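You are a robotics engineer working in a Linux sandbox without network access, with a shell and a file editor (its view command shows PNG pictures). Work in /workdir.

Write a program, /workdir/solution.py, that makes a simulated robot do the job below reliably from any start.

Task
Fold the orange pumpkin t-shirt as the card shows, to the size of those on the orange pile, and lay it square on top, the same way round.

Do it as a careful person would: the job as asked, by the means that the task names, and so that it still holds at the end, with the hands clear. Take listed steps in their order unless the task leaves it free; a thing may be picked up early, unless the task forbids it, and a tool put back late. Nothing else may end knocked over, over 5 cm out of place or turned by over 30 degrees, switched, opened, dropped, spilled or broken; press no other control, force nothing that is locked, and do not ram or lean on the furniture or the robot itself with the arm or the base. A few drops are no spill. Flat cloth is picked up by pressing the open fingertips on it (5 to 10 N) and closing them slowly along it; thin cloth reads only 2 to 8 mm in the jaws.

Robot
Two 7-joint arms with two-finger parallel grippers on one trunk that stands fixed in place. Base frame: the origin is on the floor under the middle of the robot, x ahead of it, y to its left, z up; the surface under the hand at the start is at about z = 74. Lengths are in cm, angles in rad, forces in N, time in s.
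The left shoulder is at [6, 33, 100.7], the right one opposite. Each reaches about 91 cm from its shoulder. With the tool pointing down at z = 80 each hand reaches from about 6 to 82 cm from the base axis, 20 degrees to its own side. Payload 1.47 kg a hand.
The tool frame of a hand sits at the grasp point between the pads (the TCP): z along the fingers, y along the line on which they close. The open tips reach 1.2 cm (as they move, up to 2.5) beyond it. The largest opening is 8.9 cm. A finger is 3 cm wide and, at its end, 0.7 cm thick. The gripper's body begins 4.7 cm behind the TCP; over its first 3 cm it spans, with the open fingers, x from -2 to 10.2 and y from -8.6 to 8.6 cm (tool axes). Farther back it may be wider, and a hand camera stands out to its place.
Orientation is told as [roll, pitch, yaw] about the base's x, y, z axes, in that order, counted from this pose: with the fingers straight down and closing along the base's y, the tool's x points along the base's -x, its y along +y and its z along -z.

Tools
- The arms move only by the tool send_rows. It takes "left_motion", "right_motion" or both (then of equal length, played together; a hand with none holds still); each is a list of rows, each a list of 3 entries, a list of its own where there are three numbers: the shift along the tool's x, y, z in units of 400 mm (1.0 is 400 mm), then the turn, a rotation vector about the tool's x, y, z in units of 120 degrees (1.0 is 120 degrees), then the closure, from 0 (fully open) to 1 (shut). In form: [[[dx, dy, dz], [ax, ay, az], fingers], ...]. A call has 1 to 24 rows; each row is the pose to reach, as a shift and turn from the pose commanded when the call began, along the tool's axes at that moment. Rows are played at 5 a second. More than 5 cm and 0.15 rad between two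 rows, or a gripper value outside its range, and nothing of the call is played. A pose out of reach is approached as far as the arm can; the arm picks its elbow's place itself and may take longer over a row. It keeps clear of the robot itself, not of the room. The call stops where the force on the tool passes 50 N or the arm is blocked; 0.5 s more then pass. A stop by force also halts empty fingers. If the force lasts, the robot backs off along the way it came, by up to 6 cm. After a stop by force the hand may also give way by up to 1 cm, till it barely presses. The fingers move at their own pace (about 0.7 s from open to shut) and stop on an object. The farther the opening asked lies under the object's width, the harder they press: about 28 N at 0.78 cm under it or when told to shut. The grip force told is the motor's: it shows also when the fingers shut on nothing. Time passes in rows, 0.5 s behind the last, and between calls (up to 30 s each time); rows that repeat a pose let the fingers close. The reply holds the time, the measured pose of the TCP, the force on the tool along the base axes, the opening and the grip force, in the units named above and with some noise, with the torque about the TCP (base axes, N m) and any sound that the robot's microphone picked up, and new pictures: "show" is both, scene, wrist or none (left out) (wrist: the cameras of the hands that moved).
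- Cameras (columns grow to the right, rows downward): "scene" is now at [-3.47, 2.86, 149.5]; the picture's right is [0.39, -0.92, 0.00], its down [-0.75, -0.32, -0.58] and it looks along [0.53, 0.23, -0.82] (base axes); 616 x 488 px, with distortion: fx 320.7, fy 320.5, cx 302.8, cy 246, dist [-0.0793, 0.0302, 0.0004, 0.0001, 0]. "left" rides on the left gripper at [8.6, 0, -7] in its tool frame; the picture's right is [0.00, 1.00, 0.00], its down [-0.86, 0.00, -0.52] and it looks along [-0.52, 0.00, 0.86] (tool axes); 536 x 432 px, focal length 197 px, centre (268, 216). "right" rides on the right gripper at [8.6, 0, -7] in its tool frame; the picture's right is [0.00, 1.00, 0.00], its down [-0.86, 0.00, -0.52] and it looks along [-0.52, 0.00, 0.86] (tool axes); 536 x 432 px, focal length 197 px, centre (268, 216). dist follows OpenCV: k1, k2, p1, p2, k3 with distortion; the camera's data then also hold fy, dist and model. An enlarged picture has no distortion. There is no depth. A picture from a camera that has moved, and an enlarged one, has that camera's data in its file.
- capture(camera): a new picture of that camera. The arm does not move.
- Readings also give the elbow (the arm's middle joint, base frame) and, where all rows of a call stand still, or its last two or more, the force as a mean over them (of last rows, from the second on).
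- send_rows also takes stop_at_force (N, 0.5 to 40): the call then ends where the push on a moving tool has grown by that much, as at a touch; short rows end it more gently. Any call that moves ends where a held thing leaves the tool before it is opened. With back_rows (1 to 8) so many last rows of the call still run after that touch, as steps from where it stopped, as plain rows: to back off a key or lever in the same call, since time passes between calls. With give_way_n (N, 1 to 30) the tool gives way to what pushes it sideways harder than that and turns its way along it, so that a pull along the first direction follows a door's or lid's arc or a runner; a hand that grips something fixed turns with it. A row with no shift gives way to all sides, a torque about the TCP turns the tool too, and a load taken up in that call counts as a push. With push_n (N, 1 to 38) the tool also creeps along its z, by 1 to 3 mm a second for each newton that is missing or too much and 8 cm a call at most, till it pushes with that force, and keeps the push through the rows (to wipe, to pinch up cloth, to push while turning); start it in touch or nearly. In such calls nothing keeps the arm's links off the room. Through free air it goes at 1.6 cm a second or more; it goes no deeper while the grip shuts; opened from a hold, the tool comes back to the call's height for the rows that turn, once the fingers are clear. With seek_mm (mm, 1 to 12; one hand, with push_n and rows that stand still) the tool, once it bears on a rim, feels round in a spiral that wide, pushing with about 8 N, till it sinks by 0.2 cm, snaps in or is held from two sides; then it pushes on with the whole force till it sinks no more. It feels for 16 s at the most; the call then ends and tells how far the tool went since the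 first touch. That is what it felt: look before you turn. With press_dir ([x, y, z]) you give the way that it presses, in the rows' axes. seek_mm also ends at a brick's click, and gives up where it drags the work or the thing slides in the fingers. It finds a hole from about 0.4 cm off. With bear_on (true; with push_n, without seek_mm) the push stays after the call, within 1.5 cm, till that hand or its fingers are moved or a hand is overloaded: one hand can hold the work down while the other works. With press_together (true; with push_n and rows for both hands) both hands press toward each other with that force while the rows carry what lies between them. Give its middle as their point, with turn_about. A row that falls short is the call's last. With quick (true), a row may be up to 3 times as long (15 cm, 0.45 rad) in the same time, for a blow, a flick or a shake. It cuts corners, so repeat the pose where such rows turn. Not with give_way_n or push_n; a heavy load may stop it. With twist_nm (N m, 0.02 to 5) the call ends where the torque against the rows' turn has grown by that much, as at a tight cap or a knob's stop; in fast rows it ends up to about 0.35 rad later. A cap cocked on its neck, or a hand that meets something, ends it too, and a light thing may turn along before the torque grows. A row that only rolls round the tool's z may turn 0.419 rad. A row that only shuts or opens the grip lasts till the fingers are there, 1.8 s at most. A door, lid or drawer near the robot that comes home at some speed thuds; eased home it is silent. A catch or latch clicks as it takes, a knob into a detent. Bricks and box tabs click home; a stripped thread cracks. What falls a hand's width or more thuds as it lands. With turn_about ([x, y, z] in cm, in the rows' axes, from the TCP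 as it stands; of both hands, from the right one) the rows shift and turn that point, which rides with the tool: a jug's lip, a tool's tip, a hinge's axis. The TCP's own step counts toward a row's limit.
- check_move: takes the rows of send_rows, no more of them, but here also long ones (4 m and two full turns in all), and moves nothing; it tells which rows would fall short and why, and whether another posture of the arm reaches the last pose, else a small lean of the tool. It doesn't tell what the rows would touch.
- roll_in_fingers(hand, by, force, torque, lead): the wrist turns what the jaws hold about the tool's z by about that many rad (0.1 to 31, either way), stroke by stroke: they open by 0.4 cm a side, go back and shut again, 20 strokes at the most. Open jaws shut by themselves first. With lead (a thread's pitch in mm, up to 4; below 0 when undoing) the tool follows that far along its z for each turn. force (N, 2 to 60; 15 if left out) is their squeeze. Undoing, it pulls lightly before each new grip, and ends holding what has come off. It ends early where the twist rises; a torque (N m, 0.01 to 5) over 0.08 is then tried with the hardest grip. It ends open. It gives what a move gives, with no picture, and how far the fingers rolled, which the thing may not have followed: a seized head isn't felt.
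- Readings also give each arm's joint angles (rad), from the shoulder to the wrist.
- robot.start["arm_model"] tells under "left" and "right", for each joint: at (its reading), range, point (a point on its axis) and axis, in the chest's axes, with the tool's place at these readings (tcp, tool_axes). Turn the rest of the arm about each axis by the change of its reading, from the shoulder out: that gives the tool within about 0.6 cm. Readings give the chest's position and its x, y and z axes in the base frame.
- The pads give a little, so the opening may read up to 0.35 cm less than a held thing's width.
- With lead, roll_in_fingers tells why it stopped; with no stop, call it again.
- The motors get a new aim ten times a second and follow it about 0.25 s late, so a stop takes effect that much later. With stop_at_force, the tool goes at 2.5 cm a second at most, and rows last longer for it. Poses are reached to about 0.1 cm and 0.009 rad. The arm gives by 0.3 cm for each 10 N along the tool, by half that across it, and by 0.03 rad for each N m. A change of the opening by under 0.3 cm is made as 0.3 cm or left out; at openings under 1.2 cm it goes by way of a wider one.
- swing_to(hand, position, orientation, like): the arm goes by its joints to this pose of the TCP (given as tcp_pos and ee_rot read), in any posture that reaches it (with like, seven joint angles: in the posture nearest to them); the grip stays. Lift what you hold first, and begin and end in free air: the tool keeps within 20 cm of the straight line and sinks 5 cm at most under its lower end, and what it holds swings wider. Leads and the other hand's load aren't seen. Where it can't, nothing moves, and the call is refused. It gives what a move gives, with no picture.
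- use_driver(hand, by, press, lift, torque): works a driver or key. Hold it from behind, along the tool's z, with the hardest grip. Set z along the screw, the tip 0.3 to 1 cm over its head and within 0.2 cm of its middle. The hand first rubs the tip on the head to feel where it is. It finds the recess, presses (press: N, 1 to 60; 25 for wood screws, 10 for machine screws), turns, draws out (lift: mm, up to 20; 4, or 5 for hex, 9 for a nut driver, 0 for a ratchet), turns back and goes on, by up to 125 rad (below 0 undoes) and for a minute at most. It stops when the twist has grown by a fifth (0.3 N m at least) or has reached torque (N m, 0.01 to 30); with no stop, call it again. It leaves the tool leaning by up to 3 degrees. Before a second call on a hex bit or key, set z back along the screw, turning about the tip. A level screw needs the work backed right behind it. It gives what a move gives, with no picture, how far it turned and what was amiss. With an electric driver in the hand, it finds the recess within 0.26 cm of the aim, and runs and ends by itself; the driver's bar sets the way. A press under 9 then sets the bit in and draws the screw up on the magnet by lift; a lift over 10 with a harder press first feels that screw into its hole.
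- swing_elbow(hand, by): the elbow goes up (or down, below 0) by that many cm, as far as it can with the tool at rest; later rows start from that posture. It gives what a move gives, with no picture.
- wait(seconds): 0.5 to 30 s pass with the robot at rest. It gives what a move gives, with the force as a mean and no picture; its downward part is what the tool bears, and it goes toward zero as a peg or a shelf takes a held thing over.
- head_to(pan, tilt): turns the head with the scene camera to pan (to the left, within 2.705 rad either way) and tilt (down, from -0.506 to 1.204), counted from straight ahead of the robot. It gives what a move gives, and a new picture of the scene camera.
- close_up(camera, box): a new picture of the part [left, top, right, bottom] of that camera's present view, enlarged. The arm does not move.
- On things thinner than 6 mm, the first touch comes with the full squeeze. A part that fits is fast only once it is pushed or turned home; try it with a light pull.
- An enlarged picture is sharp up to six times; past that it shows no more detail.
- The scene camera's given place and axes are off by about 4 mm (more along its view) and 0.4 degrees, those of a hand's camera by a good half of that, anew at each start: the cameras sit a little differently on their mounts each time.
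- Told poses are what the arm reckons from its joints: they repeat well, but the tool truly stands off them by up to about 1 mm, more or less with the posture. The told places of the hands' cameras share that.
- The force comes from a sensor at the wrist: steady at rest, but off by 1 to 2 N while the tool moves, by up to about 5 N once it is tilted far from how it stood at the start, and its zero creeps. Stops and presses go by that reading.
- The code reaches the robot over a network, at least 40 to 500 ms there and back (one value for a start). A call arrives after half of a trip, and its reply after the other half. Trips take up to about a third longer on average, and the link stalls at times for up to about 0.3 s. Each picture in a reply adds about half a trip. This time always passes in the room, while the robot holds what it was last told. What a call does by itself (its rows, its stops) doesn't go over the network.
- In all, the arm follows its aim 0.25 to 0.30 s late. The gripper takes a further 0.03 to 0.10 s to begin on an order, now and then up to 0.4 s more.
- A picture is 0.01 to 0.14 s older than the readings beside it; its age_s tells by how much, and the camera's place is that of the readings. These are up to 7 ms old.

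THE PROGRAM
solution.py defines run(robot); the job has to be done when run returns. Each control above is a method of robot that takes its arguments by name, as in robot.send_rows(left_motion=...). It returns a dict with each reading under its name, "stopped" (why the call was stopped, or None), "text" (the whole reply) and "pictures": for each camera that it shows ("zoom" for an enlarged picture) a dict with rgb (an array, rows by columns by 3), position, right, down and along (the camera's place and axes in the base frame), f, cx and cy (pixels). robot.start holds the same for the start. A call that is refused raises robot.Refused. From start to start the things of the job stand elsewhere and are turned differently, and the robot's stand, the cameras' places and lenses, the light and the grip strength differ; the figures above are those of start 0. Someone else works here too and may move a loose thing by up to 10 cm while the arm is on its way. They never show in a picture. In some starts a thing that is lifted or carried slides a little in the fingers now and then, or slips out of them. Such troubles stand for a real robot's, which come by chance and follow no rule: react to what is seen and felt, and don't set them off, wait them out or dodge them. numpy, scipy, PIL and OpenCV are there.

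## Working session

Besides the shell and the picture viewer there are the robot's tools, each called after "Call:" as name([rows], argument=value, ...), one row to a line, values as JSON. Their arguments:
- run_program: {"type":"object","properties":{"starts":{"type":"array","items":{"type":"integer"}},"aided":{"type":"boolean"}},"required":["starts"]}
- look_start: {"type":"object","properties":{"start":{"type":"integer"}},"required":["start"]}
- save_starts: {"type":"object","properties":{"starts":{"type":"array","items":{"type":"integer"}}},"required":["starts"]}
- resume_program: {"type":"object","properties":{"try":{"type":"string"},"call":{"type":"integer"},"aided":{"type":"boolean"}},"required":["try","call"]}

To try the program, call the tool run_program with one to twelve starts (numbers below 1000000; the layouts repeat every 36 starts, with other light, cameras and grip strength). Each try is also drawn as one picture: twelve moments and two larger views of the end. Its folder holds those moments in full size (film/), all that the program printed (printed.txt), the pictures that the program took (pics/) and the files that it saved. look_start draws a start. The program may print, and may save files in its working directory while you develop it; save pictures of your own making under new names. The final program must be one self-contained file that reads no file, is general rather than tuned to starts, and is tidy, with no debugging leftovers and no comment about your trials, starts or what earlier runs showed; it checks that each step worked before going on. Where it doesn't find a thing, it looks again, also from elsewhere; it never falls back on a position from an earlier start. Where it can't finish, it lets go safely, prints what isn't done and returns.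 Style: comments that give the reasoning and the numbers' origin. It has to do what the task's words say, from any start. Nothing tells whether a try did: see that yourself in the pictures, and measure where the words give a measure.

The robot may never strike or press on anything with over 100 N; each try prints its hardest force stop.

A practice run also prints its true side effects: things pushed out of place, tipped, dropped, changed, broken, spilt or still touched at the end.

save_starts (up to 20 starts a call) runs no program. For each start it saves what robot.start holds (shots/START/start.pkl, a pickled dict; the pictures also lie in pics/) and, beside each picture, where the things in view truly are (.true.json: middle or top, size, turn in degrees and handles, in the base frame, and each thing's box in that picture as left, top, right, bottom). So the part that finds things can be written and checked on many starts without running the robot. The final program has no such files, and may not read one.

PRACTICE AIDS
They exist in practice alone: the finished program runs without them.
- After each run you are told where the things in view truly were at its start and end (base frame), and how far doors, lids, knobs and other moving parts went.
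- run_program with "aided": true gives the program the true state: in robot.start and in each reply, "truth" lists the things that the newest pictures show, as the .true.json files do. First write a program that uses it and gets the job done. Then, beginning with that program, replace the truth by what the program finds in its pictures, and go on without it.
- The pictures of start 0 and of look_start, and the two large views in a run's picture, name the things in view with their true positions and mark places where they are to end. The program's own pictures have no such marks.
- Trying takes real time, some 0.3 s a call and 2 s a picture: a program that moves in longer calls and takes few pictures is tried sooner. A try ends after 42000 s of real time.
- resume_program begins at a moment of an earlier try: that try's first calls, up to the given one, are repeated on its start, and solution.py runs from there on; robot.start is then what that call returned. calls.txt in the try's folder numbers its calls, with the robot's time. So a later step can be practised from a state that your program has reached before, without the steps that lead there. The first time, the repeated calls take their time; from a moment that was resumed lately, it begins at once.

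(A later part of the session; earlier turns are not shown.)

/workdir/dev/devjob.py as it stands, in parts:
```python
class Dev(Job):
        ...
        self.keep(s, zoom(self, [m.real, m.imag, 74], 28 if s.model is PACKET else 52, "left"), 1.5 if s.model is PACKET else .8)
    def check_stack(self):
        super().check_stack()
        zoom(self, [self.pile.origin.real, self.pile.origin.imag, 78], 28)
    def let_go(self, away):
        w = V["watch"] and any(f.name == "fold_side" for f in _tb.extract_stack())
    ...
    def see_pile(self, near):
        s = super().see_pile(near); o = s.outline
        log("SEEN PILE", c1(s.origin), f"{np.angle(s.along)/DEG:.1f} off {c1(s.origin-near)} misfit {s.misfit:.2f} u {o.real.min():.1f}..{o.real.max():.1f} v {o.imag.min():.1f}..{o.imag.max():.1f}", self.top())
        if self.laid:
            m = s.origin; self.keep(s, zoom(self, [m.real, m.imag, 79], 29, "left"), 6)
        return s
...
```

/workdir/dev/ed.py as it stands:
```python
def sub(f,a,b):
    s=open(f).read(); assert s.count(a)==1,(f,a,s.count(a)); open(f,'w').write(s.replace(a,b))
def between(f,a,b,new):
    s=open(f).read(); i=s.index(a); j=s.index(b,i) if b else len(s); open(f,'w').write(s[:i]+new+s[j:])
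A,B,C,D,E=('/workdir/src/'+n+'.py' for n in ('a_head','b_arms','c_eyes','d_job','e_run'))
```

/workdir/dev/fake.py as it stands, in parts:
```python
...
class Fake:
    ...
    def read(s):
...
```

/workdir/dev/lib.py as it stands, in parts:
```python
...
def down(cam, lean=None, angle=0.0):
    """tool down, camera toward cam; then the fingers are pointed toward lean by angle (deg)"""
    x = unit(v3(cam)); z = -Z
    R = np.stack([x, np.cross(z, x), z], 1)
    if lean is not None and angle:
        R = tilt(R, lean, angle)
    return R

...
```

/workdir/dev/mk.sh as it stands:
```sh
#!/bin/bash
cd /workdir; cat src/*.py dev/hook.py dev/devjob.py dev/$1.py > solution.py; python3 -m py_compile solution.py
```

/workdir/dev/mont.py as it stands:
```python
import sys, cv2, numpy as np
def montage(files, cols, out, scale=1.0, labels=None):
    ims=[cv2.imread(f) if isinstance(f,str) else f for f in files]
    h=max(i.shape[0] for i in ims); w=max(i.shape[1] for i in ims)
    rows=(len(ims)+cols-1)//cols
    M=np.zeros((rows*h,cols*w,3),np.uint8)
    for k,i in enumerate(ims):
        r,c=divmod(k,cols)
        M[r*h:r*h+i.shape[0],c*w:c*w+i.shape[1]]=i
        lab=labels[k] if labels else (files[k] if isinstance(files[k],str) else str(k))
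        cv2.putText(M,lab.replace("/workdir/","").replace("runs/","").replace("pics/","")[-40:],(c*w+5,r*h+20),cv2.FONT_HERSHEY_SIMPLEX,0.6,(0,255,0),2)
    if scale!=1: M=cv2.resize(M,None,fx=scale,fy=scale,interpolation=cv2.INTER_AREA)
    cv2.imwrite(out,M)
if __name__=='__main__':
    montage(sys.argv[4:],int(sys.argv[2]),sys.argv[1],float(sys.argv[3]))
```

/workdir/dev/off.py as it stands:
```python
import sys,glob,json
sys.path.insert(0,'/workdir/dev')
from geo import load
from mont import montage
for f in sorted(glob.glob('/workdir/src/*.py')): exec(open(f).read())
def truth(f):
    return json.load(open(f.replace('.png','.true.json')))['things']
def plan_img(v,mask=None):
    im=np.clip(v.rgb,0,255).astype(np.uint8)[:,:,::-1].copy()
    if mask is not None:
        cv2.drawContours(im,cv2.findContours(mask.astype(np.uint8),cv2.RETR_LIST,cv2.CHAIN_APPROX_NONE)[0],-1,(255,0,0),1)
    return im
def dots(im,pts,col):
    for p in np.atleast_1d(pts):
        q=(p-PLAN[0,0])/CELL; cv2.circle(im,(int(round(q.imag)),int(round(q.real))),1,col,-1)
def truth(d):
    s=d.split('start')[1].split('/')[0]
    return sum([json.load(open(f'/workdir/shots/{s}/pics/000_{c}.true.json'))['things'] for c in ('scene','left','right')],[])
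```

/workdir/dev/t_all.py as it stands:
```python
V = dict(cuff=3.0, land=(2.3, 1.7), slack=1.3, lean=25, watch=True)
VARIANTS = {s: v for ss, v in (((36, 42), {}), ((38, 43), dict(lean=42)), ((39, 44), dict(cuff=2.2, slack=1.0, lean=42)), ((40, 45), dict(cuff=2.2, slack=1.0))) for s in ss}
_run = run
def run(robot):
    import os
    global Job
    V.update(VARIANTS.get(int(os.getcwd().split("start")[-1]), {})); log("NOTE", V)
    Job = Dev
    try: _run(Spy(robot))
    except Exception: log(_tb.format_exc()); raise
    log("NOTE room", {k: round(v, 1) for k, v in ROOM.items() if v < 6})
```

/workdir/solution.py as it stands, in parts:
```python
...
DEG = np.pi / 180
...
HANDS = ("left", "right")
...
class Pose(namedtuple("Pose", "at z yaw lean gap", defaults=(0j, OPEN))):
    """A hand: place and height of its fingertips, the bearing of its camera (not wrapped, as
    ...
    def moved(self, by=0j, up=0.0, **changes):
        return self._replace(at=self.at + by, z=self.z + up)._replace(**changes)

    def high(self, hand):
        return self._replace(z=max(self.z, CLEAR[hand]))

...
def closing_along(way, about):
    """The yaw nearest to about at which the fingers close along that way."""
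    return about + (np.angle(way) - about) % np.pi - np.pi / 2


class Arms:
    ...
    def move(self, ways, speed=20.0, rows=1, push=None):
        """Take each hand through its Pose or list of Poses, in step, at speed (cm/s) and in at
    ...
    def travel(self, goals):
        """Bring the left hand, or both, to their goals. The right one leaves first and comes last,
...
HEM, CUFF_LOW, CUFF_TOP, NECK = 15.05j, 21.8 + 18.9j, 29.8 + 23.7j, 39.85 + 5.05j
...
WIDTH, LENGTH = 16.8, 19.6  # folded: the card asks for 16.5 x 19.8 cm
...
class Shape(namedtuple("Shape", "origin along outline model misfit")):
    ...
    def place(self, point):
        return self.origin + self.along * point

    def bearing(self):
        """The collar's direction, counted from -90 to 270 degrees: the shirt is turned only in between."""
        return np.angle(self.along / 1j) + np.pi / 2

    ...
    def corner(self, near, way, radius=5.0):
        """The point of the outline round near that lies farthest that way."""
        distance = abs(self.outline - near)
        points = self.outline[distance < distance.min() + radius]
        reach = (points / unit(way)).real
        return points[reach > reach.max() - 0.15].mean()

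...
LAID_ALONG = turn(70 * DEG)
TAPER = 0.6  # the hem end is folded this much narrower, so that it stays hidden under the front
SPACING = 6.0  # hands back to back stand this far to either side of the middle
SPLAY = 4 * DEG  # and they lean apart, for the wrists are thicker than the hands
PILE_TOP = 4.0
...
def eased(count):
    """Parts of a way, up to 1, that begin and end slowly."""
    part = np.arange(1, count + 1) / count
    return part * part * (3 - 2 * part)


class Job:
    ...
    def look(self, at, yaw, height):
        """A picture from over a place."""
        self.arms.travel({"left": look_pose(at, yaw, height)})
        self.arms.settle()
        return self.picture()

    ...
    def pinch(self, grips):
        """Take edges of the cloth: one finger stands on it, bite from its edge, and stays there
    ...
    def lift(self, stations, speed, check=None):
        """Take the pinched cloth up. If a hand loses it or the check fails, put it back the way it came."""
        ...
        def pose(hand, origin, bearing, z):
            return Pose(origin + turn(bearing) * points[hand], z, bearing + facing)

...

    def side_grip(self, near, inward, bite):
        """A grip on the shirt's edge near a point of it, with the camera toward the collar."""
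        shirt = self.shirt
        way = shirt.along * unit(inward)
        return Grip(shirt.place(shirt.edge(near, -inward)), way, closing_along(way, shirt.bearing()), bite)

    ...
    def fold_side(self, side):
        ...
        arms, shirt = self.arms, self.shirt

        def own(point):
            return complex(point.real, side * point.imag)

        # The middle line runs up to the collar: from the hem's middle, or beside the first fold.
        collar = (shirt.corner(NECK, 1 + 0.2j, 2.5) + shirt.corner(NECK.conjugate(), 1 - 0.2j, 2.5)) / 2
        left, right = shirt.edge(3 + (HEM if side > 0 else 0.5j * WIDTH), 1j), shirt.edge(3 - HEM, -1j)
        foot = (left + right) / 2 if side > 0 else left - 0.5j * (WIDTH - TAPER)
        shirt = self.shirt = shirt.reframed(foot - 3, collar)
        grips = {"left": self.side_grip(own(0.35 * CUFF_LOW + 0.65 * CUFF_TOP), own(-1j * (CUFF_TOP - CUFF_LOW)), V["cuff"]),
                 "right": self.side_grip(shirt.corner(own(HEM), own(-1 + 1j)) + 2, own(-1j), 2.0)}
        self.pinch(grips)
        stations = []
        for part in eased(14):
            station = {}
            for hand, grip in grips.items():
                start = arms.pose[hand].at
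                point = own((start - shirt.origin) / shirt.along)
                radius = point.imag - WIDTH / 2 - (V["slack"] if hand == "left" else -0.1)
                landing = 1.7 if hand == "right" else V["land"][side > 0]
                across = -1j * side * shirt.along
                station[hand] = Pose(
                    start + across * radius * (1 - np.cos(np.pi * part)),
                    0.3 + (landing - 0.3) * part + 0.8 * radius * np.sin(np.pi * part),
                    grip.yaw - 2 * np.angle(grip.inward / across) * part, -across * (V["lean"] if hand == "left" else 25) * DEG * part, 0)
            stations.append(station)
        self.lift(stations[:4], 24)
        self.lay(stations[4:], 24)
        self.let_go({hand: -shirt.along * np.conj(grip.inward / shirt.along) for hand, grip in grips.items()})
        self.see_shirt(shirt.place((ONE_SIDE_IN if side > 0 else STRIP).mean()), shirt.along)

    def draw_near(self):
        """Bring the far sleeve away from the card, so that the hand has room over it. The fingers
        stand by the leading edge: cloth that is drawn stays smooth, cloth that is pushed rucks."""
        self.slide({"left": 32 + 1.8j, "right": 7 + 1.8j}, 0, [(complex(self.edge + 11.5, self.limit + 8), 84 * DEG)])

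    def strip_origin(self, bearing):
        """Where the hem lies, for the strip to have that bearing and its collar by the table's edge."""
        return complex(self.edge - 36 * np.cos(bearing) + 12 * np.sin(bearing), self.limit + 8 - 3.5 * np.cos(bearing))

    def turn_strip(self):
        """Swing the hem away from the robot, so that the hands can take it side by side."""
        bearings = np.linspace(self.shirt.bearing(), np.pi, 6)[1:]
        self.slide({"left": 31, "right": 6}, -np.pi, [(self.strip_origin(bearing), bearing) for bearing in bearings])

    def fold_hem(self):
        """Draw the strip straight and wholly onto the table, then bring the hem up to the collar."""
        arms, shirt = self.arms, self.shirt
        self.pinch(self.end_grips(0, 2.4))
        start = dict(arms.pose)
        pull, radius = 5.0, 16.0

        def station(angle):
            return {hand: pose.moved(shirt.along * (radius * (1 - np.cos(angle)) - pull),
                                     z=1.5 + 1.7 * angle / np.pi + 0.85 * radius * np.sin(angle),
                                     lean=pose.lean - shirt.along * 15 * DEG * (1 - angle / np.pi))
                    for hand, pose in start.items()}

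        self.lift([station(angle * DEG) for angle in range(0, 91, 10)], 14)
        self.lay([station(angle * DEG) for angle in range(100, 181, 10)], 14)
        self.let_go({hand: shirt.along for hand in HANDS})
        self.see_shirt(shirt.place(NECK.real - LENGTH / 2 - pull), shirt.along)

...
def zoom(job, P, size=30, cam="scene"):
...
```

View /tmp/a.png

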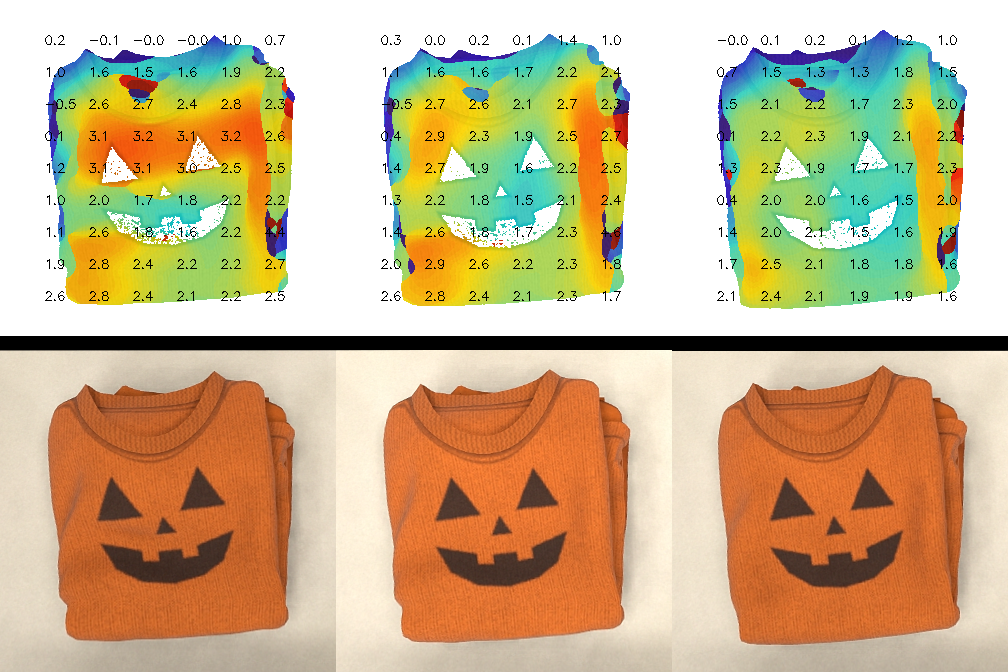

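```bash
cd /workdir && grep -A1 -E "^[0-9]+ send_rows press t" runs/034_start43/log.txt | grep " l " | cut -c1-60; grep -A1 "turn_strip/slide/press_on/press t" runs/033_start43/log.txt | grep " l " | cut -c1-60;  python3 - <<'X'
exec(open('/workdir/dev/ed.py').read())
sub(D,'TAPER = 0.6  # the hem end is folded this much narrower, so that it stays hidden under the front\n','HEM_WIDTH = 15.4  # the hem end is folded narrower, so that it stays hidden under the front\n')
sub(D,'left - 0.5j * (WIDTH - TAPER)','left - 0.5j * HEM_WIDTH')
between(D,'        grips = {"left": self.side_grip(own(0.35','        self.lift(stations[:4]','''        grips = {"left": self.side_grip(own(0.35 * CUFF_LOW + 0.65 * CUFF_TOP), own(-1j * (CUFF_TOP - CUFF_LOW)), 3),
                 "right": self.side_grip(shirt.corner(own(HEM), own(-1 + 1j)) + 2, own(-1j), 2)}
        self.pinch(grips)
        # Each hand goes in an arc round a line a little outside the fold, since the bend takes up
        # cloth and letting go draws the sleeve on. The arc is flattened, so it never pulls taut.
        hinge = {"left": WIDTH / 2 + 0.95, "right": HEM_WIDTH / 2 + 0.2}
        landing = {"left": 1.7 if side > 0 else 2.3, "right": 1.7}  # the second sleeve lands on the first
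        across = -1j * side * shirt.along

        def on_arc(hand, part):
            start, grip = arms.pose[hand].at, grips[hand]
            radius = own((start - shirt.origin) / shirt.along).imag - hinge[hand]
            return Pose(start + across * radius * (1 - np.cos(np.pi * part)),
                        0.3 + (landing[hand] - 0.3) * part + 0.8 * radius * np.sin(np.pi * part),
                        grip.yaw - 2 * np.angle(grip.inward / across) * part, -across * 25 * DEG * part, 0)

        stations = [{hand: on_arc(hand, part) for hand in HANDS} for part in eased(14)]
''')
sub(D,'''    def side_grip(self''','''    def pat(self, shape, points, gap, height):
        """Press the fingertips down to that height round each point; bends that are pressed stay flat."""
        yaw = closing_along(1j * shape.along, 45 * DEG)
        highs = [Pose(shape.place(point), height + 4, yaw, 0j, gap) for point in points]
        self.arms.travel({"left": highs[0]})
        # The arm follows late: pauses keep it from going sideways while it is down.
        self.arms.move({"left": [high.moved(up=up) for high in highs for up in (0, -4, -4, 0, 0)]}, 10, rows=2)

    def side_grip(self''')
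sub(D,'''        bearings = np.linspace(self.shirt.bearing(), np.pi, 6)[1:]
''','''        if V["pat"]: self.pat(self.shirt, [24.5, 28, 31.5], 3.5, 0.9)
        bearings = np.linspace(self.shirt.bearing(), np.pi, 6)[1:]
''')
sub(D,'pull, radius = 5.0, 16.0','pull, radius = 5.0, 16.4')
sub(D,'complex(self.edge + 11.5, self.limit + 8), 84','complex(self.edge + 10.5, self.limit + 11), 83')
sub(D,'self.limit + 8 - 3.5 * np.cos(bearing))','self.limit + 11.5)')
sub(D,'''    def check_stack(self):
        """Measure the stack's outline against that of the bare pile, by the card's 15 mm."""
        pile = self.pile
''','''    def smooth_stack(self):
        """Pat the shirt flat, then measure the stack's outline against the bare pile's, by the card's 15 mm."""
        pile = self.pile
        self.pile = self.see_pile(pile.origin)
        self.pat(self.pile, [u + v for u in (3.5, 0, -3.5, -7) for v in (1.7j, -1.7j)], 8, PILE_TOP + 0.9)
''')
sub(E,'check_stack','smooth_stack')
s=open('/workdir/dev/devjob.py').read()
s=s.replace('''    def check_stack(self):
        super().check_stack()
        zoom(self, [self.pile.origin.real, self.pile.origin.imag, 78], 28)
''','''    def smooth_stack(self):
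        try: super().smooth_stack()
        finally:
            mid = self.pile.origin; ps = []
            for d in (-4j, 4j):
                self.look(mid + d, 0, 36); ps.append(zoom(self, [mid.real, mid.imag, 80], 27, "left"))
            import pickle; pickle.dump((mid, ps), open("s.pkl", "wb"))
''')
open('/workdir/dev/devjob.py','w').write(s)
between('/workdir/dev/t_all.py','V = dict','_run =','V = dict(pat=True, watch=False)\nVARIANTS = {s: dict(pat=False) for s in (47, 49, 51)}\n')
X
dev/mk.sh t_all; for a in "24.6 -10 41+64j" "34.6 -10 64+68j" "24.6 0 42+76j" "34.6 0 55+76j"; do python3 dev/fake.py solution.py $a 2>&1 | uniq -c | cut -c1-260; done
```

```text
     l [48.2, 28.6, 84.1] F[-0.3, 0.1, 0.1] g3.01 q[0.76, 0.
     l [48.3, 28.6, 82.4] F[0.0, 0.0, 0.3] g3.01 q[0.74, 0.1
     l [48.4, 28.6, 81.5] F[-1.8, 0.7, 8.0] g3.04 q[0.74, 0.
     l [42.3, 28.2, 83.4] F[0.0, -0.2, 0.1] g6.96 q[0.76, -0
     l [42.3, 28.2, 81.7] F[-0.5, 0.2, 0.4] g7.01 q[0.77, -0
     l [42.4, 28.2, 80.9] F[-1.8, 0.3, 6.0] g7.04 q[0.77, -0
     l [52.3, 28.8, 83.2] F[0.0, -0.3, -0.2] g6.96 q[0.71, 0
     l [52.3, 28.7, 81.6] F[-0.3, 0.3, 0.2] g7.01 q[0.7, 0.2
     l [52.4, 28.7, 80.9] F[-0.3, -0.4, 6.3] g7.04 q[0.69, 0
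     l [45.3, 28.4, 83.2] F[-0.3, 0.0, 0.1] g6.96 q[0.72, -0
     l [45.2, 28.4, 81.5] F[-0.1, 0.2, 0.5] g7.01 q[0.71, 0.
     l [45.4, 28.4, 80.9] F[-2.6, 0.5, 6.8] g7.04 q[0.71, 0.
     l [46.2, 33.8, 76.5] F[0.2, -0.3, 0.1] g8.88 q[0.14, 0.
     l [46.2, 33.9, 75.8] F[-0.4, -0.1, 2.4] g8.88 q[0.14, 0
     l [46.2, 33.9, 75.7] F[-0.7, -0.2, 4.0] g8.93 q[0.14, 0
      1 The stack measures 16.0 x 18.4 cm; its edges are within -0.4 cm of the pile's.
      1 {'flip/travel': 5.5, 'flip': 4.4, 'turn_strip/look/travel': 5.8, 'fold_hem/travel': 3.7, 'fold_hem': 3.7, 'fold_hem/look/travel': 3.7, 'turn_onto_pile/travel': 3.7, 'turn_onto_pile': 3.6}
      1 t 321 pile (41.1+64j) shirt None roll {'left': [-1.55, 2.88], 'right': [-2.55, 2.64]} {'flipl': 0, 'flipr': 0, 'fold_sidel': 0, 'fold_sider': 0, 'fold_heml': 4, 'fold_hemr': 4, 'turn_onto_pilel': 13, 'turn_onto_piler': 13} unused []
      1 The stack measures 16.0 x 18.4 cm; its edges are within -0.4 cm of the pile's.
      1 {'flip/travel': 2.2, 'flip': 2.2, 'turn_strip/look/travel': 3.7, 'fold_hem/travel': 3.7, 'fold_hem': 3.7, 'fold_hem/look/travel': 3.7, 'turn_onto_pile/travel': 3.7, 'turn_onto_pile': 3.6}
      1 t 320 pile (64.7+67.7j) shirt None roll {'left': [-1.58, 2.88], 'right': [-2.55, 2.64]} {'flipl': 0, 'flipr': 0, 'fold_sidel': 0, 'fold_sider': 0, 'fold_heml': 4, 'fold_hemr': 4, 'turn_onto_pilel': 13, 'turn_onto_piler': 13} unused []
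      1 The stack measures 16.0 x 18.4 cm; its edges are within -0.4 cm of the pile's.
      1 {'flip/travel': 5.4, 'flip': 2.2, 'fold_hem/travel': 3.7, 'fold_hem': 3.7, 'fold_hem/look/travel': 3.7, 'look/travel': 6.0, 'turn_onto_pile/travel': 3.7, 'turn_onto_pile': 3.6}
      1 t 323 pile (42+76j) shirt None roll {'left': [-1.85, 2.88], 'right': [-2.55, 2.72]} {'flipl': 0, 'flipr': 0, 'fold_sidel': 0, 'fold_sider': 0, 'fold_heml': 4, 'fold_hemr': 4, 'turn_onto_pilel': 13, 'turn_onto_piler': 13} unused []
      1 The stack measures 16.0 x 18.4 cm; its edges are within -0.4 cm of the pile's.
      1 {'flip/travel': 3.1, 'flip': 2.4, 'fold_hem/travel': 4.5, 'fold_hem': 4.5, 'fold_hem/look/travel': 4.5, 'look/travel': 6.0, 'turn_onto_pile/travel': 3.7, 'turn_onto_pile': 3.6}
      1 t 323 pile (55.1+76j) shirt None roll {'left': [-1.81, 2.88], 'right': [-2.55, 2.72]} {'flipl': 0, 'flipr': 0, 'fold_sidel': 0, 'fold_sider': 0, 'fold_heml': 4, 'fold_hemr': 10, 'turn_onto_pilel': 13, 'turn_onto_piler': 13} unused []
```

```bash
cd /workdir && sed -i 's/\[24.5, 28, 31.5\], 3.5, 0.9)/[24.5, 28, 31.5], 3.5, 0.6)/' src/d_job.py && dev/mk.sh t_all
```

```text
(no output)
```

Call:
run_program(starts=[47,48,49,50,51,52], aided=true)

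```text
start 47: the program ran to its end; ended at 377 s after 183 calls; force stops 0; side effects: none; picture: runs/035_start47/film.png
truly, at the start (base frame, cm): orange pumpkin t-shirt middle [51.7, 33.4, 74.2], its own corners (two of the hem, then the upper outer ends) [[30.5, 47.5, 74.2], [31.9, 17.4, 74.2], [62.9, 10.9, 74.3], [60.6, 56.9, 74.3]], the middle of its top edge [69.7, 34.3, 74.2], 100% lying open; fudge bar middle [44.5, -7.5, 75.1], turned -4.0 degrees; folded pumpkin t-shirt middle [52.0, 72.2, 77.0], turned -89.0 degrees; folded pumpkin t-shirt middle [51.5, 71.5, 75.0], turned -92.0 degrees; orange treat box left inner wall middle [45.0, -19.2, 74.1], turned to 0.0 degrees (shut 90.0, open 0.0); orange treat box left wall top middle [45.0, -21.9, 74.1], turned to 0.0 degrees (shut 90.0, open 0.0)
truly, at the end (base frame, cm): orange pumpkin t-shirt middle [51.3, 72.3, 79.1], its own corners (two of the hem, then the upper outer ends) [[61.0, 75.6, 78.9], [59.7, 66.7, 79.2], [54.0, 76.7, 79.4], [51.2, 68.2, 78.9]], the middle of its top edge [61.5, 73.1, 79.2], 27% lying open; orange treat box left front ear middle [37.4, -25.3, 74.1], turned to -0.0 degrees (shut 90.0, open 0.0); orange treat box front wall middle [37.3, -36.0, 74.1], turned to 0.0 degrees (shut 90.0, open 0.0); orange treat box left outer wall middle [45.0, -24.7, 74.1], turned to -0.0 degrees (shut 90.0, open 0.0); orange treat box left wall top middle [45.0, -21.9, 74.1], turned to 0.0 degrees (shut 90.0, open 0.0); orange treat box left inner wall middle [45.0, -19.2, 74.1], turned to 0.0 degrees (shut 90.0, open 0.0); orange treat box middle [45.0, -36.0, 74.1], turned -90.0 degrees; orange treat box left back ear middle [52.6, -25.3, 74.1], turned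 to 0.0 degrees (shut 90.0, open 0.0); orange treat box right front ear middle [37.4, -46.8, 74.1], turned to -0.0 degrees (shut 90.0, open 0.0); orange treat box back wall middle [52.7, -36.0, 74.1], turned to -0.0 degrees (shut 90.0, open 0.0); folded pumpkin t-shirt middle [52.6, 72.3, 77.0], turned -90.0 degrees; fudge bar middle [44.5, -7.5, 75.1], turned -4.0 degrees; orange treat box right outer wall middle [45.0, -47.3, 74.1], turned to -0.0 degrees (shut 90.0, open 0.0); folded pumpkin t-shirt middle [52.1, 71.8, 75.0], turned -93.0 degrees; orange treat box right wall top middle [45.0, -50.1, 74.1], turned to 0.0 degrees (shut 90.0, open 0.0); orange treat box left lid wing middle [60.4, -26.6, 74.1], turned to 0.0 degrees (shut 90.0, open 0.0)
truly, parts that move: orange treat box left inner wall turns from 90 (shut) to 0 (open) degrees: 0 at the start, 0 to 0 on the way, 0 at the end; orange treat box left wall top turns from 90 (shut) to 0 (open) degrees: 0 at the start, 0 to 0 on the way, 0 at the end; orange treat box left front ear turns from 90 (shut) to 0 (open) degrees: -0 at the start, -0 to -0 on the way, -0 at the end; orange treat box left outer wall turns from 90 (shut) to 0 (open) degrees: -0 at the start, -0 to -0 on the way, -0 at the end; orange treat box left back ear turns from 90 (shut) to 0 (open) degrees: 0 at the start, 0 to 0 on the way, 0 at the end; orange treat box front wall turns from 90 (shut) to 0 (open) degrees: 0 at the start, 0 to 0 on the way, 0 at the end; orange treat box left lid wing turns from 90 (shut) to 0 (open) degrees: 0 at the start, 0 to 0 on the way, 0 at the end; orange treat box back wall turns from 90 (shut) to 0 (open) degrees: -0 at the start, -0 to -0 on the way, -0 at the end
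The stack measures 16.4 x 19.4 cm; its edges are within 0.6 cm of the pile's.

start 48: the program ran to its end; ended at 422 s after 189 calls; force stops 0; side effects: none; picture: runs/035_start48/film.png
truly, at the start (base frame, cm): orange pumpkin t-shirt middle [53.5, 38.7, 74.2], its own corners (two of the hem, then the upper outer ends) [[31.9, 52.2, 74.2], [34.2, 22.1, 74.2], [65.3, 16.5, 74.3], [61.8, 62.4, 74.3]], the middle of its top edge [71.4, 40.1, 74.2], 100% lying open; fudge bar middle [44.5, -2.5, 75.1], turned -4.0 degrees; orange treat box left inner wall middle [45.0, -14.2, 74.1], turned to 0.0 degrees (shut 90.0, open 0.0); orange treat box left wall top middle [45.0, -16.9, 74.1], turned to 0.0 degrees (shut 90.0, open 0.0); orange treat box left outer wall middle [45.0, -19.7, 74.1], turned to -0.0 degrees (shut 90.0, open 0.0); orange treat box left back ear middle [52.6, -20.3, 74.1], turned to 0.0 degrees (shut 90.0, open 0.0); orange treat box left front ear middle [37.4, -20.3, 74.1], turned to -0.0 degrees (shut 90.0, open 0.0); orange treat box left lid wing middle [60.4, -21.6, 74.1], turned to 0.0 degrees (shut 90.0, open 0.0)
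truly, at the end (base frame, cm): orange pumpkin t-shirt middle [45.0, 76.5, 79.2], its own corners (two of the hem, then the upper outer ends) [[53.8, 80.1, 78.9], [53.5, 73.2, 79.1], [49.2, 81.3, 79.5], [45.5, 71.9, 79.5]], the middle of its top edge [55.7, 76.1, 78.2], 28% lying open; orange treat box front wall middle [37.3, -31.0, 74.1], turned to 0.0 degrees (shut 90.0, open 0.0); orange treat box left front ear middle [37.4, -20.3, 74.1], turned to -0.0 degrees (shut 90.0, open 0.0); orange treat box middle [45.0, -31.0, 74.1], turned -90.0 degrees; orange treat box left outer wall middle [45.0, -19.7, 74.1], turned to -0.0 degrees (shut 90.0, open 0.0); orange treat box left wall top middle [45.0, -16.9, 74.1], turned to 0.0 degrees (shut 90.0, open 0.0); orange treat box right front ear middle [37.4, -41.8, 74.1], turned to -0.0 degrees (shut 90.0, open 0.0); orange treat box left inner wall middle [45.0, -14.2, 74.1], turned to 0.0 degrees (shut 90.0, open 0.0); orange treat box back wall middle [52.7, -31.0, 74.1], turned to -0.0 degrees (shut 90.0, open 0.0); orange treat box right outer wall middle [45.0, -42.3, 74.1], turned to -0.0 degrees (shut 90.0, open 0.0); orange treat box left back ear middle [52.6, -20.3, 74.1], turned to 0.0 degrees (shut 90.0, open 0.0); folded pumpkin t-shirt middle [46.3, 76.7, 77.0], turned -91.0 degrees; orange treat box right wall top middle [45.0, -45.1, 74.1], turned to 0.0 degrees (shut 90.0, open 0.0); orange treat box right back ear middle [52.6, -41.8, 74.1], turned to 0.0 degrees (shut 90.0, open 0.0); folded pumpkin t-shirt middle [45.7, 76.1, 75.0], turned -94.0 degrees; orange treat box right inner wall middle [45.0, -47.8, 74.1], turned to 0.0 degrees (shut 90.0, open 0.0)
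truly, parts that move: orange treat box left inner wall turns from 90 (shut) to 0 (open) degrees: 0 at the start, 0 to 0 on the way, 0 at the end; orange treat box left wall top turns from 90 (shut) to 0 (open) degrees: 0 at the start, 0 to 0 on the way, 0 at the end; orange treat box left outer wall turns from 90 (shut) to 0 (open) degrees: -0 at the start, -0 to -0 on the way, -0 at the end; orange treat box left back ear turns from 90 (shut) to 0 (open) degrees: 0 at the start, 0 to 0 on the way, 0 at the end; orange treat box left front ear turns from 90 (shut) to 0 (open) degrees: -0 at the start, -0 to -0 on the way, -0 at the end; orange treat box left lid wing turns from 90 (shut) to 0 (open) degrees: 0 at the start, 0 to 0 on the way, 0 at the end; orange treat box back wall turns from 90 (shut) to 0 (open) degrees: -0 at the start, -0 to -0 on the way, -0 at the end; orange treat box front wall turns from 90 (shut) to 0 (open) degrees: 0 at the start, 0 to 0 on the way, 0 at the end
The stack measures 16.5 x 20.0 cm; its edges are within 1.0 cm of the pile's.

start 49: the program ran to its end; ended at 418 s after 184 calls; force stops 0; side effects: none; picture: runs/035_start49/film.png
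truly, at the start (base frame, cm): orange pumpkin t-shirt middle [56.3, 29.9, 74.2], its own corners (two of the hem, then the upper outer ends) [[35.0, 43.8, 74.2], [36.6, 13.8, 74.2], [67.6, 7.5, 74.3], [65.1, 53.4, 74.3]], the middle of its top edge [74.3, 30.9, 74.2], 100% lying open; fudge bar middle [49.5, -12.5, 75.1], turned -4.0 degrees; folded pumpkin t-shirt middle [51.7, 65.4, 77.0], turned -97.0 degrees; folded pumpkin t-shirt middle [50.9, 64.8, 75.0], turned -99.0 degrees; orange treat box left inner wall middle [50.0, -24.2, 74.1], turned to 0.0 degrees (shut 90.0, open 0.0); orange treat box left wall top middle [50.0, -26.9, 74.1], turned to 0.0 degrees (shut 90.0, open 0.0); orange treat box left outer wall middle [50.0, -29.7, 74.1], turned to -0.0 degrees (shut 90.0, open 0.0); orange treat box left front ear middle [42.4, -30.3, 74.1], turned to -0.0 degrees (shut 90.0, open 0.0); orange treat box left back ear middle [57.6, -30.3, 74.1], turned to 0.0 degrees (shut 90.0, open 0.0)
truly, at the end (base frame, cm): orange pumpkin t-shirt middle [50.8, 64.9, 79.1], its own corners (two of the hem, then the upper outer ends) [[59.8, 66.2, 79.6], [58.9, 59.8, 78.6], [54.8, 68.9, 79.5], [50.2, 59.8, 79.2]], the middle of its top edge [61.4, 63.8, 78.4], 28% lying open; orange treat box left front ear middle [42.4, -30.3, 74.1], turned to -0.0 degrees (shut 90.0, open 0.0); orange treat box left wall top middle [50.0, -26.9, 74.1], turned to 0.0 degrees (shut 90.0, open 0.0); orange treat box left inner wall middle [50.0, -24.2, 74.1], turned to 0.0 degrees (shut 90.0, open 0.0); orange treat box left outer wall middle [50.0, -29.7, 74.1], turned to -0.0 degrees (shut 90.0, open 0.0); orange treat box front wall middle [42.3, -41.0, 74.1], turned to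 0.0 degrees (shut 90.0, open 0.0); fudge bar middle [49.5, -12.5, 75.1], turned -4.0 degrees; orange treat box middle [50.0, -41.0, 74.1], turned -90.0 degrees; folded pumpkin t-shirt middle [52.7, 65.1, 77.0], turned -97.0 degrees; orange treat box left back ear middle [57.6, -30.3, 74.1], turned to 0.0 degrees (shut 90.0, open 0.0); folded pumpkin t-shirt middle [51.9, 64.6, 75.0], turned -99.0 degrees; orange treat box right front ear middle [42.4, -51.8, 74.1], turned to -0.0 degrees (shut 90.0, open 0.0); orange treat box back wall middle [57.7, -41.0, 74.1], turned to -0.0 degrees (shut 90.0, open 0.0); orange treat box right outer wall middle [50.0, -52.3, 74.1], turned to -0.0 degrees (shut 90.0, open 0.0); orange treat box left lid wing middle [65.4, -31.6, 74.1], turned to 0.0 degrees (shut 90.0, open 0.0); orange treat box right wall top middle [50.0, -55.1, 74.1], turned to 0.0 degrees (shut 90.0, open 0.0)
truly, parts that move: orange treat box left inner wall turns from 90 (shut) to 0 (open) degrees: 0 at the start, 0 to 0 on the way, 0 at the end; orange treat box left wall top turns from 90 (shut) to 0 (open) degrees: 0 at the start, 0 to 0 on the way, 0 at the end; orange treat box left outer wall turns from 90 (shut) to 0 (open) degrees: -0 at the start, -0 to -0 on the way, -0 at the end; orange treat box left front ear turns from 90 (shut) to 0 (open) degrees: -0 at the start, -0 to -0 on the way, -0 at the end; orange treat box left back ear turns from 90 (shut) to 0 (open) degrees: 0 at the start, 0 to 0 on the way, 0 at the end; orange treat box left lid wing turns from 90 (shut) to 0 (open) degrees: 0 at the start, 0 to 0 on the way, 0 at the end; orange treat box front wall turns from 90 (shut) to 0 (open) degrees: 0 at the start, 0 to 0 on the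 way, 0 at the end; orange treat box back wall turns from 90 (shut) to 0 (open) degrees: -0 at the start, -0 to -0 on the way, -0 at the end
The stack measures 16.9 x 19.6 cm; its edges are within 1.2 cm of the pile's.

start 50: the program ran to its end; ended at 388 s after 189 calls; force stops 0; side effects: none; picture: runs/035_start50/film.png
truly, at the start (base frame, cm): orange pumpkin t-shirt middle [52.4, 28.5, 74.2], its own corners (two of the hem, then the upper outer ends) [[30.6, 41.6, 74.2], [33.4, 11.7, 74.2], [64.6, 6.5, 74.3], [60.3, 52.4, 74.3]], the middle of its top edge [70.3, 30.2, 74.2], 100% lying open; fudge bar middle [44.5, -12.5, 75.1], turned -4.0 degrees; folded pumpkin t-shirt middle [45.8, 66.2, 77.0], turned -86.0 degrees; orange treat box left inner wall middle [45.0, -24.2, 74.1], turned to 0.0 degrees (shut 90.0, open 0.0); folded pumpkin t-shirt middle [45.3, 65.5, 75.0], turned -88.0 degrees; orange treat box left wall top middle [45.0, -26.9, 74.1], turned to 0.0 degrees (shut 90.0, open 0.0); orange treat box left outer wall middle [45.0, -29.7, 74.1], turned to -0.0 degrees (shut 90.0, open 0.0); orange treat box left back ear middle [52.6, -30.3, 74.1], turned to 0.0 degrees (shut 90.0, open 0.0); orange treat box left front ear middle [37.4, -30.3, 74.1], turned to -0.0 degrees (shut 90.0, open 0.0)
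truly, at the end (base frame, cm): orange pumpkin t-shirt middle [45.2, 65.7, 79.1], its own corners (two of the hem, then the upper outer ends) [[54.1, 70.3, 78.8], [53.9, 59.9, 78.8], [47.9, 70.7, 79.8], [46.8, 61.9, 78.9]], the middle of its top edge [55.3, 66.8, 78.5], 28% lying open; orange treat box left front ear middle [37.4, -30.3, 74.1], turned to -0.0 degrees (shut 90.0, open 0.0); orange treat box left wall top middle [45.0, -26.9, 74.1], turned to 0.0 degrees (shut 90.0, open 0.0); orange treat box left inner wall middle [45.0, -24.2, 74.1], turned to 0.0 degrees (shut 90.0, open 0.0); orange treat box left outer wall middle [45.0, -29.7, 74.1], turned to -0.0 degrees (shut 90.0, open 0.0); orange treat box front wall middle [37.3, -41.0, 74.1], turned to 0.0 degrees (shut 90.0, open 0.0); fudge bar middle [44.5, -12.5, 75.1], turned -4.0 degrees; orange treat box middle [45.0, -41.0, 74.1], turned -90.0 degrees; orange treat box left back ear middle [52.6, -30.3, 74.1], turned to 0.0 degrees (shut 90.0, open 0.0); folded pumpkin t-shirt middle [46.6, 65.8, 77.0], turned -87.0 degrees; orange treat box back wall middle [52.7, -41.0, 74.1], turned to -0.0 degrees (shut 90.0, open 0.0); folded pumpkin t-shirt middle [46.1, 65.3, 75.0], turned -90.0 degrees; orange treat box right front ear middle [37.4, -51.8, 74.1], turned to -0.0 degrees (shut 90.0, open 0.0); orange treat box left lid wing middle [60.4, -31.6, 74.1], turned to 0.0 degrees (shut 90.0, open 0.0); orange treat box right outer wall middle [45.0, -52.3, 74.1], turned to -0.0 degrees (shut 90.0, open 0.0); orange treat box lid middle [60.2, -41.0, 74.1], turned to -0.0 degrees (shut 90.0, open 0.0)
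truly, parts that move: orange treat box left inner wall turns from 90 (shut) to 0 (open) degrees: 0 at the start, 0 to 0 on the way, 0 at the end; orange treat box left wall top turns from 90 (shut) to 0 (open) degrees: 0 at the start, 0 to 0 on the way, 0 at the end; orange treat box left outer wall turns from 90 (shut) to 0 (open) degrees: -0 at the start, -0 to -0 on the way, -0 at the end; orange treat box left back ear turns from 90 (shut) to 0 (open) degrees: 0 at the start, 0 to 0 on the way, 0 at the end; orange treat box left front ear turns from 90 (shut) to 0 (open) degrees: -0 at the start, -0 to -0 on the way, -0 at the end; orange treat box left lid wing turns from 90 (shut) to 0 (open) degrees: 0 at the start, 0 to 0 on the way, 0 at the end; orange treat box back wall turns from 90 (shut) to 0 (open) degrees: -0 at the start, -0 to -0 on the way, -0 at the end; orange treat box front wall turns from 90 (shut) to 0 (open) degrees: 0 at the start, 0 to 0 on the way, 0 at the end
The stack measures 17.4 x 19.6 cm; its edges are within 1.0 cm of the pile's.

start 51: the program ran to its end; ended at 355 s after 185 calls; force stops 0; side effects: none; picture: runs/035_start51/film.png
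truly, at the start (base frame, cm): orange pumpkin t-shirt middle [55.6, 30.1, 74.2], its own corners (two of the hem, then the upper outer ends) [[34.6, 44.5, 74.2], [35.6, 14.4, 74.2], [66.4, 7.4, 74.3], [64.9, 53.5, 74.3]], the middle of its top edge [73.6, 30.7, 74.2], 100% lying open; fudge bar middle [44.5, -12.5, 75.1], turned -4.0 degrees; orange treat box left inner wall middle [45.0, -24.2, 74.1], turned to 0.0 degrees (shut 90.0, open 0.0); folded pumpkin t-shirt middle [50.4, 67.4, 77.0], turned -89.0 degrees; orange treat box left wall top middle [45.0, -26.9, 74.1], turned to 0.0 degrees (shut 90.0, open 0.0); folded pumpkin t-shirt middle [49.9, 66.7, 75.0], turned -92.0 degrees
truly, at the end (base frame, cm): orange pumpkin t-shirt middle [49.5, 67.2, 79.1], its own corners (two of the hem, then the upper outer ends) [[57.4, 70.2, 78.8], [57.0, 62.5, 78.8], [54.2, 71.5, 79.5], [51.5, 64.1, 78.7]], the middle of its top edge [60.1, 67.0, 78.2], 29% lying open; orange treat box left front ear middle [37.4, -30.2, 74.1], turned to -0.0 degrees (shut 90.0, open 0.0); orange treat box left wall top middle [45.0, -26.9, 74.1], turned to 0.0 degrees (shut 90.0, open 0.0); orange treat box left outer wall middle [45.0, -29.7, 74.1], turned to -0.0 degrees (shut 90.0, open 0.0); orange treat box left inner wall middle [45.0, -24.2, 74.1], turned to 0.0 degrees (shut 90.0, open 0.0); orange treat box front wall middle [37.3, -41.0, 74.1], turned to 0.0 degrees (shut 90.0, open 0.0); fudge bar middle [44.5, -12.5, 75.1], turned -4.0 degrees; orange treat box middle [45.0, -41.0, 74.1], turned -90.0 degrees; orange treat box left back ear middle [52.6, -30.2, 74.1], turned to 0.0 degrees (shut 90.0, open 0.0); folded pumpkin t-shirt middle [51.0, 67.2, 77.0], turned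 -91.0 degrees; orange treat box back wall middle [52.7, -41.0, 74.1], turned to -0.0 degrees (shut 90.0, open 0.0); folded pumpkin t-shirt middle [50.4, 66.6, 75.0], turned -94.0 degrees; orange treat box right front ear middle [37.4, -51.8, 74.1], turned to -0.0 degrees (shut 90.0, open 0.0); orange treat box left lid wing middle [60.4, -31.5, 74.1], turned to 0.0 degrees (shut 90.0, open 0.0); orange treat box right outer wall middle [45.0, -52.3, 74.1], turned to -0.0 degrees (shut 90.0, open 0.0); orange treat box lid middle [60.2, -41.0, 74.1], turned to -0.0 degrees (shut 90.0, open 0.0)
truly, parts that move: orange treat box left inner wall turns from 90 (shut) to 0 (open) degrees: 0 at the start, 0 to 0 on the way, 0 at the end; orange treat box left wall top turns from 90 (shut) to 0 (open) degrees: 0 at the start, 0 to 0 on the way, 0 at the end; orange treat box left outer wall turns from 90 (shut) to 0 (open) degrees: -0 at the start, -0 to -0 on the way, -0 at the end; orange treat box left back ear turns from 90 (shut) to 0 (open) degrees: 0 at the start, 0 to 0 on the way, 0 at the end; orange treat box left front ear turns from 90 (shut) to 0 (open) degrees: -0 at the start, -0 to -0 on the way, -0 at the end; orange treat box left lid wing turns from 90 (shut) to 0 (open) degrees: 0 at the start, 0 to 0 on the way, 0 at the end; orange treat box back wall turns from 90 (shut) to 0 (open) degrees: -0 at the start, -0 to -0 on the way, -0 at the end; orange treat box front wall turns from 90 (shut) to 0 (open) degrees: 0 at the start, 0 to 0 on the way, 0 at the end
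The stack measures 17.4 x 20.5 cm; its edges are within 1.2 cm of the pile's.

start 52: the program ran to its end; ended at 411 s after 189 calls; force stops 0; side effects: none; picture: runs/035_start52/film.png
truly, at the start (base frame, cm): orange pumpkin t-shirt middle [55.1, 26.1, 74.2], its own corners (two of the hem, then the upper outer ends) [[33.9, 40.3, 74.2], [35.3, 10.2, 74.2], [66.2, 3.6, 74.3], [64.2, 49.6, 74.3]], the middle of its top edge [73.1, 26.9, 74.2], 100% lying open; fudge bar middle [44.5, -12.5, 75.1], turned -4.0 degrees; folded pumpkin t-shirt middle [47.2, 64.8, 77.0], turned -94.0 degrees; folded pumpkin t-shirt middle [46.5, 64.1, 75.0], turned -97.0 degrees; orange treat box left inner wall middle [45.0, -24.2, 74.1], turned to 0.0 degrees (shut 90.0, open 0.0); orange treat box left wall top middle [45.0, -26.9, 74.1], turned to 0.0 degrees (shut 90.0, open 0.0)
truly, at the end (base frame, cm): orange pumpkin t-shirt middle [46.5, 64.2, 79.2], its own corners (two of the hem, then the upper outer ends) [[55.4, 65.7, 78.6], [53.6, 60.8, 78.2], [50.9, 68.4, 79.8], [48.4, 60.3, 79.1]], the middle of its top edge [56.7, 63.3, 78.2], 28% lying open; orange treat box left front ear middle [37.4, -30.2, 74.1], turned to -0.0 degrees (shut 90.0, open 0.0); orange treat box left wall top middle [45.0, -26.9, 74.1], turned to 0.0 degrees (shut 90.0, open 0.0); orange treat box left inner wall middle [45.0, -24.2, 74.1], turned to 0.0 degrees (shut 90.0, open 0.0); orange treat box left outer wall middle [45.0, -29.7, 74.1], turned to -0.0 degrees (shut 90.0, open 0.0); orange treat box front wall middle [37.3, -41.0, 74.1], turned to 0.0 degrees (shut 90.0, open 0.0); fudge bar middle [44.5, -12.5, 75.1], turned -4.0 degrees; orange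 treat box middle [45.0, -41.0, 74.1], turned -90.0 degrees; orange treat box left back ear middle [52.6, -30.2, 74.1], turned to 0.0 degrees (shut 90.0, open 0.0); folded pumpkin t-shirt middle [47.4, 64.2, 77.0], turned -95.0 degrees; orange treat box back wall middle [52.7, -41.0, 74.1], turned to -0.0 degrees (shut 90.0, open 0.0); folded pumpkin t-shirt middle [46.7, 64.2, 75.0], turned -98.0 degrees; orange treat box right front ear middle [37.4, -51.8, 74.1], turned to -0.0 degrees (shut 90.0, open 0.0); orange treat box left lid wing middle [60.4, -31.5, 74.1], turned to 0.0 degrees (shut 90.0, open 0.0); orange treat box right outer wall middle [45.0, -52.3, 74.1], turned to -0.0 degrees (shut 90.0, open 0.0); orange treat box lid middle [60.2, -41.0, 74.1], turned to -0.0 degrees (shut 90.0, open 0.0)
truly, parts that move: orange treat box left inner wall turns from 90 (shut) to 0 (open) degrees: 0 at the start, 0 to 0 on the way, 0 at the end; orange treat box left wall top turns from 90 (shut) to 0 (open) degrees: 0 at the start, 0 to 0 on the way, 0 at the end; orange treat box left outer wall turns from 90 (shut) to 0 (open) degrees: -0 at the start, -0 to -0 on the way, -0 at the end; orange treat box left back ear turns from 90 (shut) to 0 (open) degrees: 0 at the start, 0 to 0 on the way, 0 at the end; orange treat box left front ear turns from 90 (shut) to 0 (open) degrees: -0 at the start, -0 to -0 on the way, -0 at the end; orange treat box left lid wing turns from 90 (shut) to 0 (open) degrees: 0 at the start, 0 to 0 on the way, 0 at the end; orange treat box back wall turns from 90 (shut) to 0 (open) degrees: -0 at the start, -0 to -0 on the way, -0 at the end; orange treat box front wall turns from 90 (shut) to 0 (open) degrees: 0 at the start, 0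 to 0 on the way, 0 at the end
The stack measures 16.9 x 19.7 cm; its edges are within 0.8 cm of the pile's.
```

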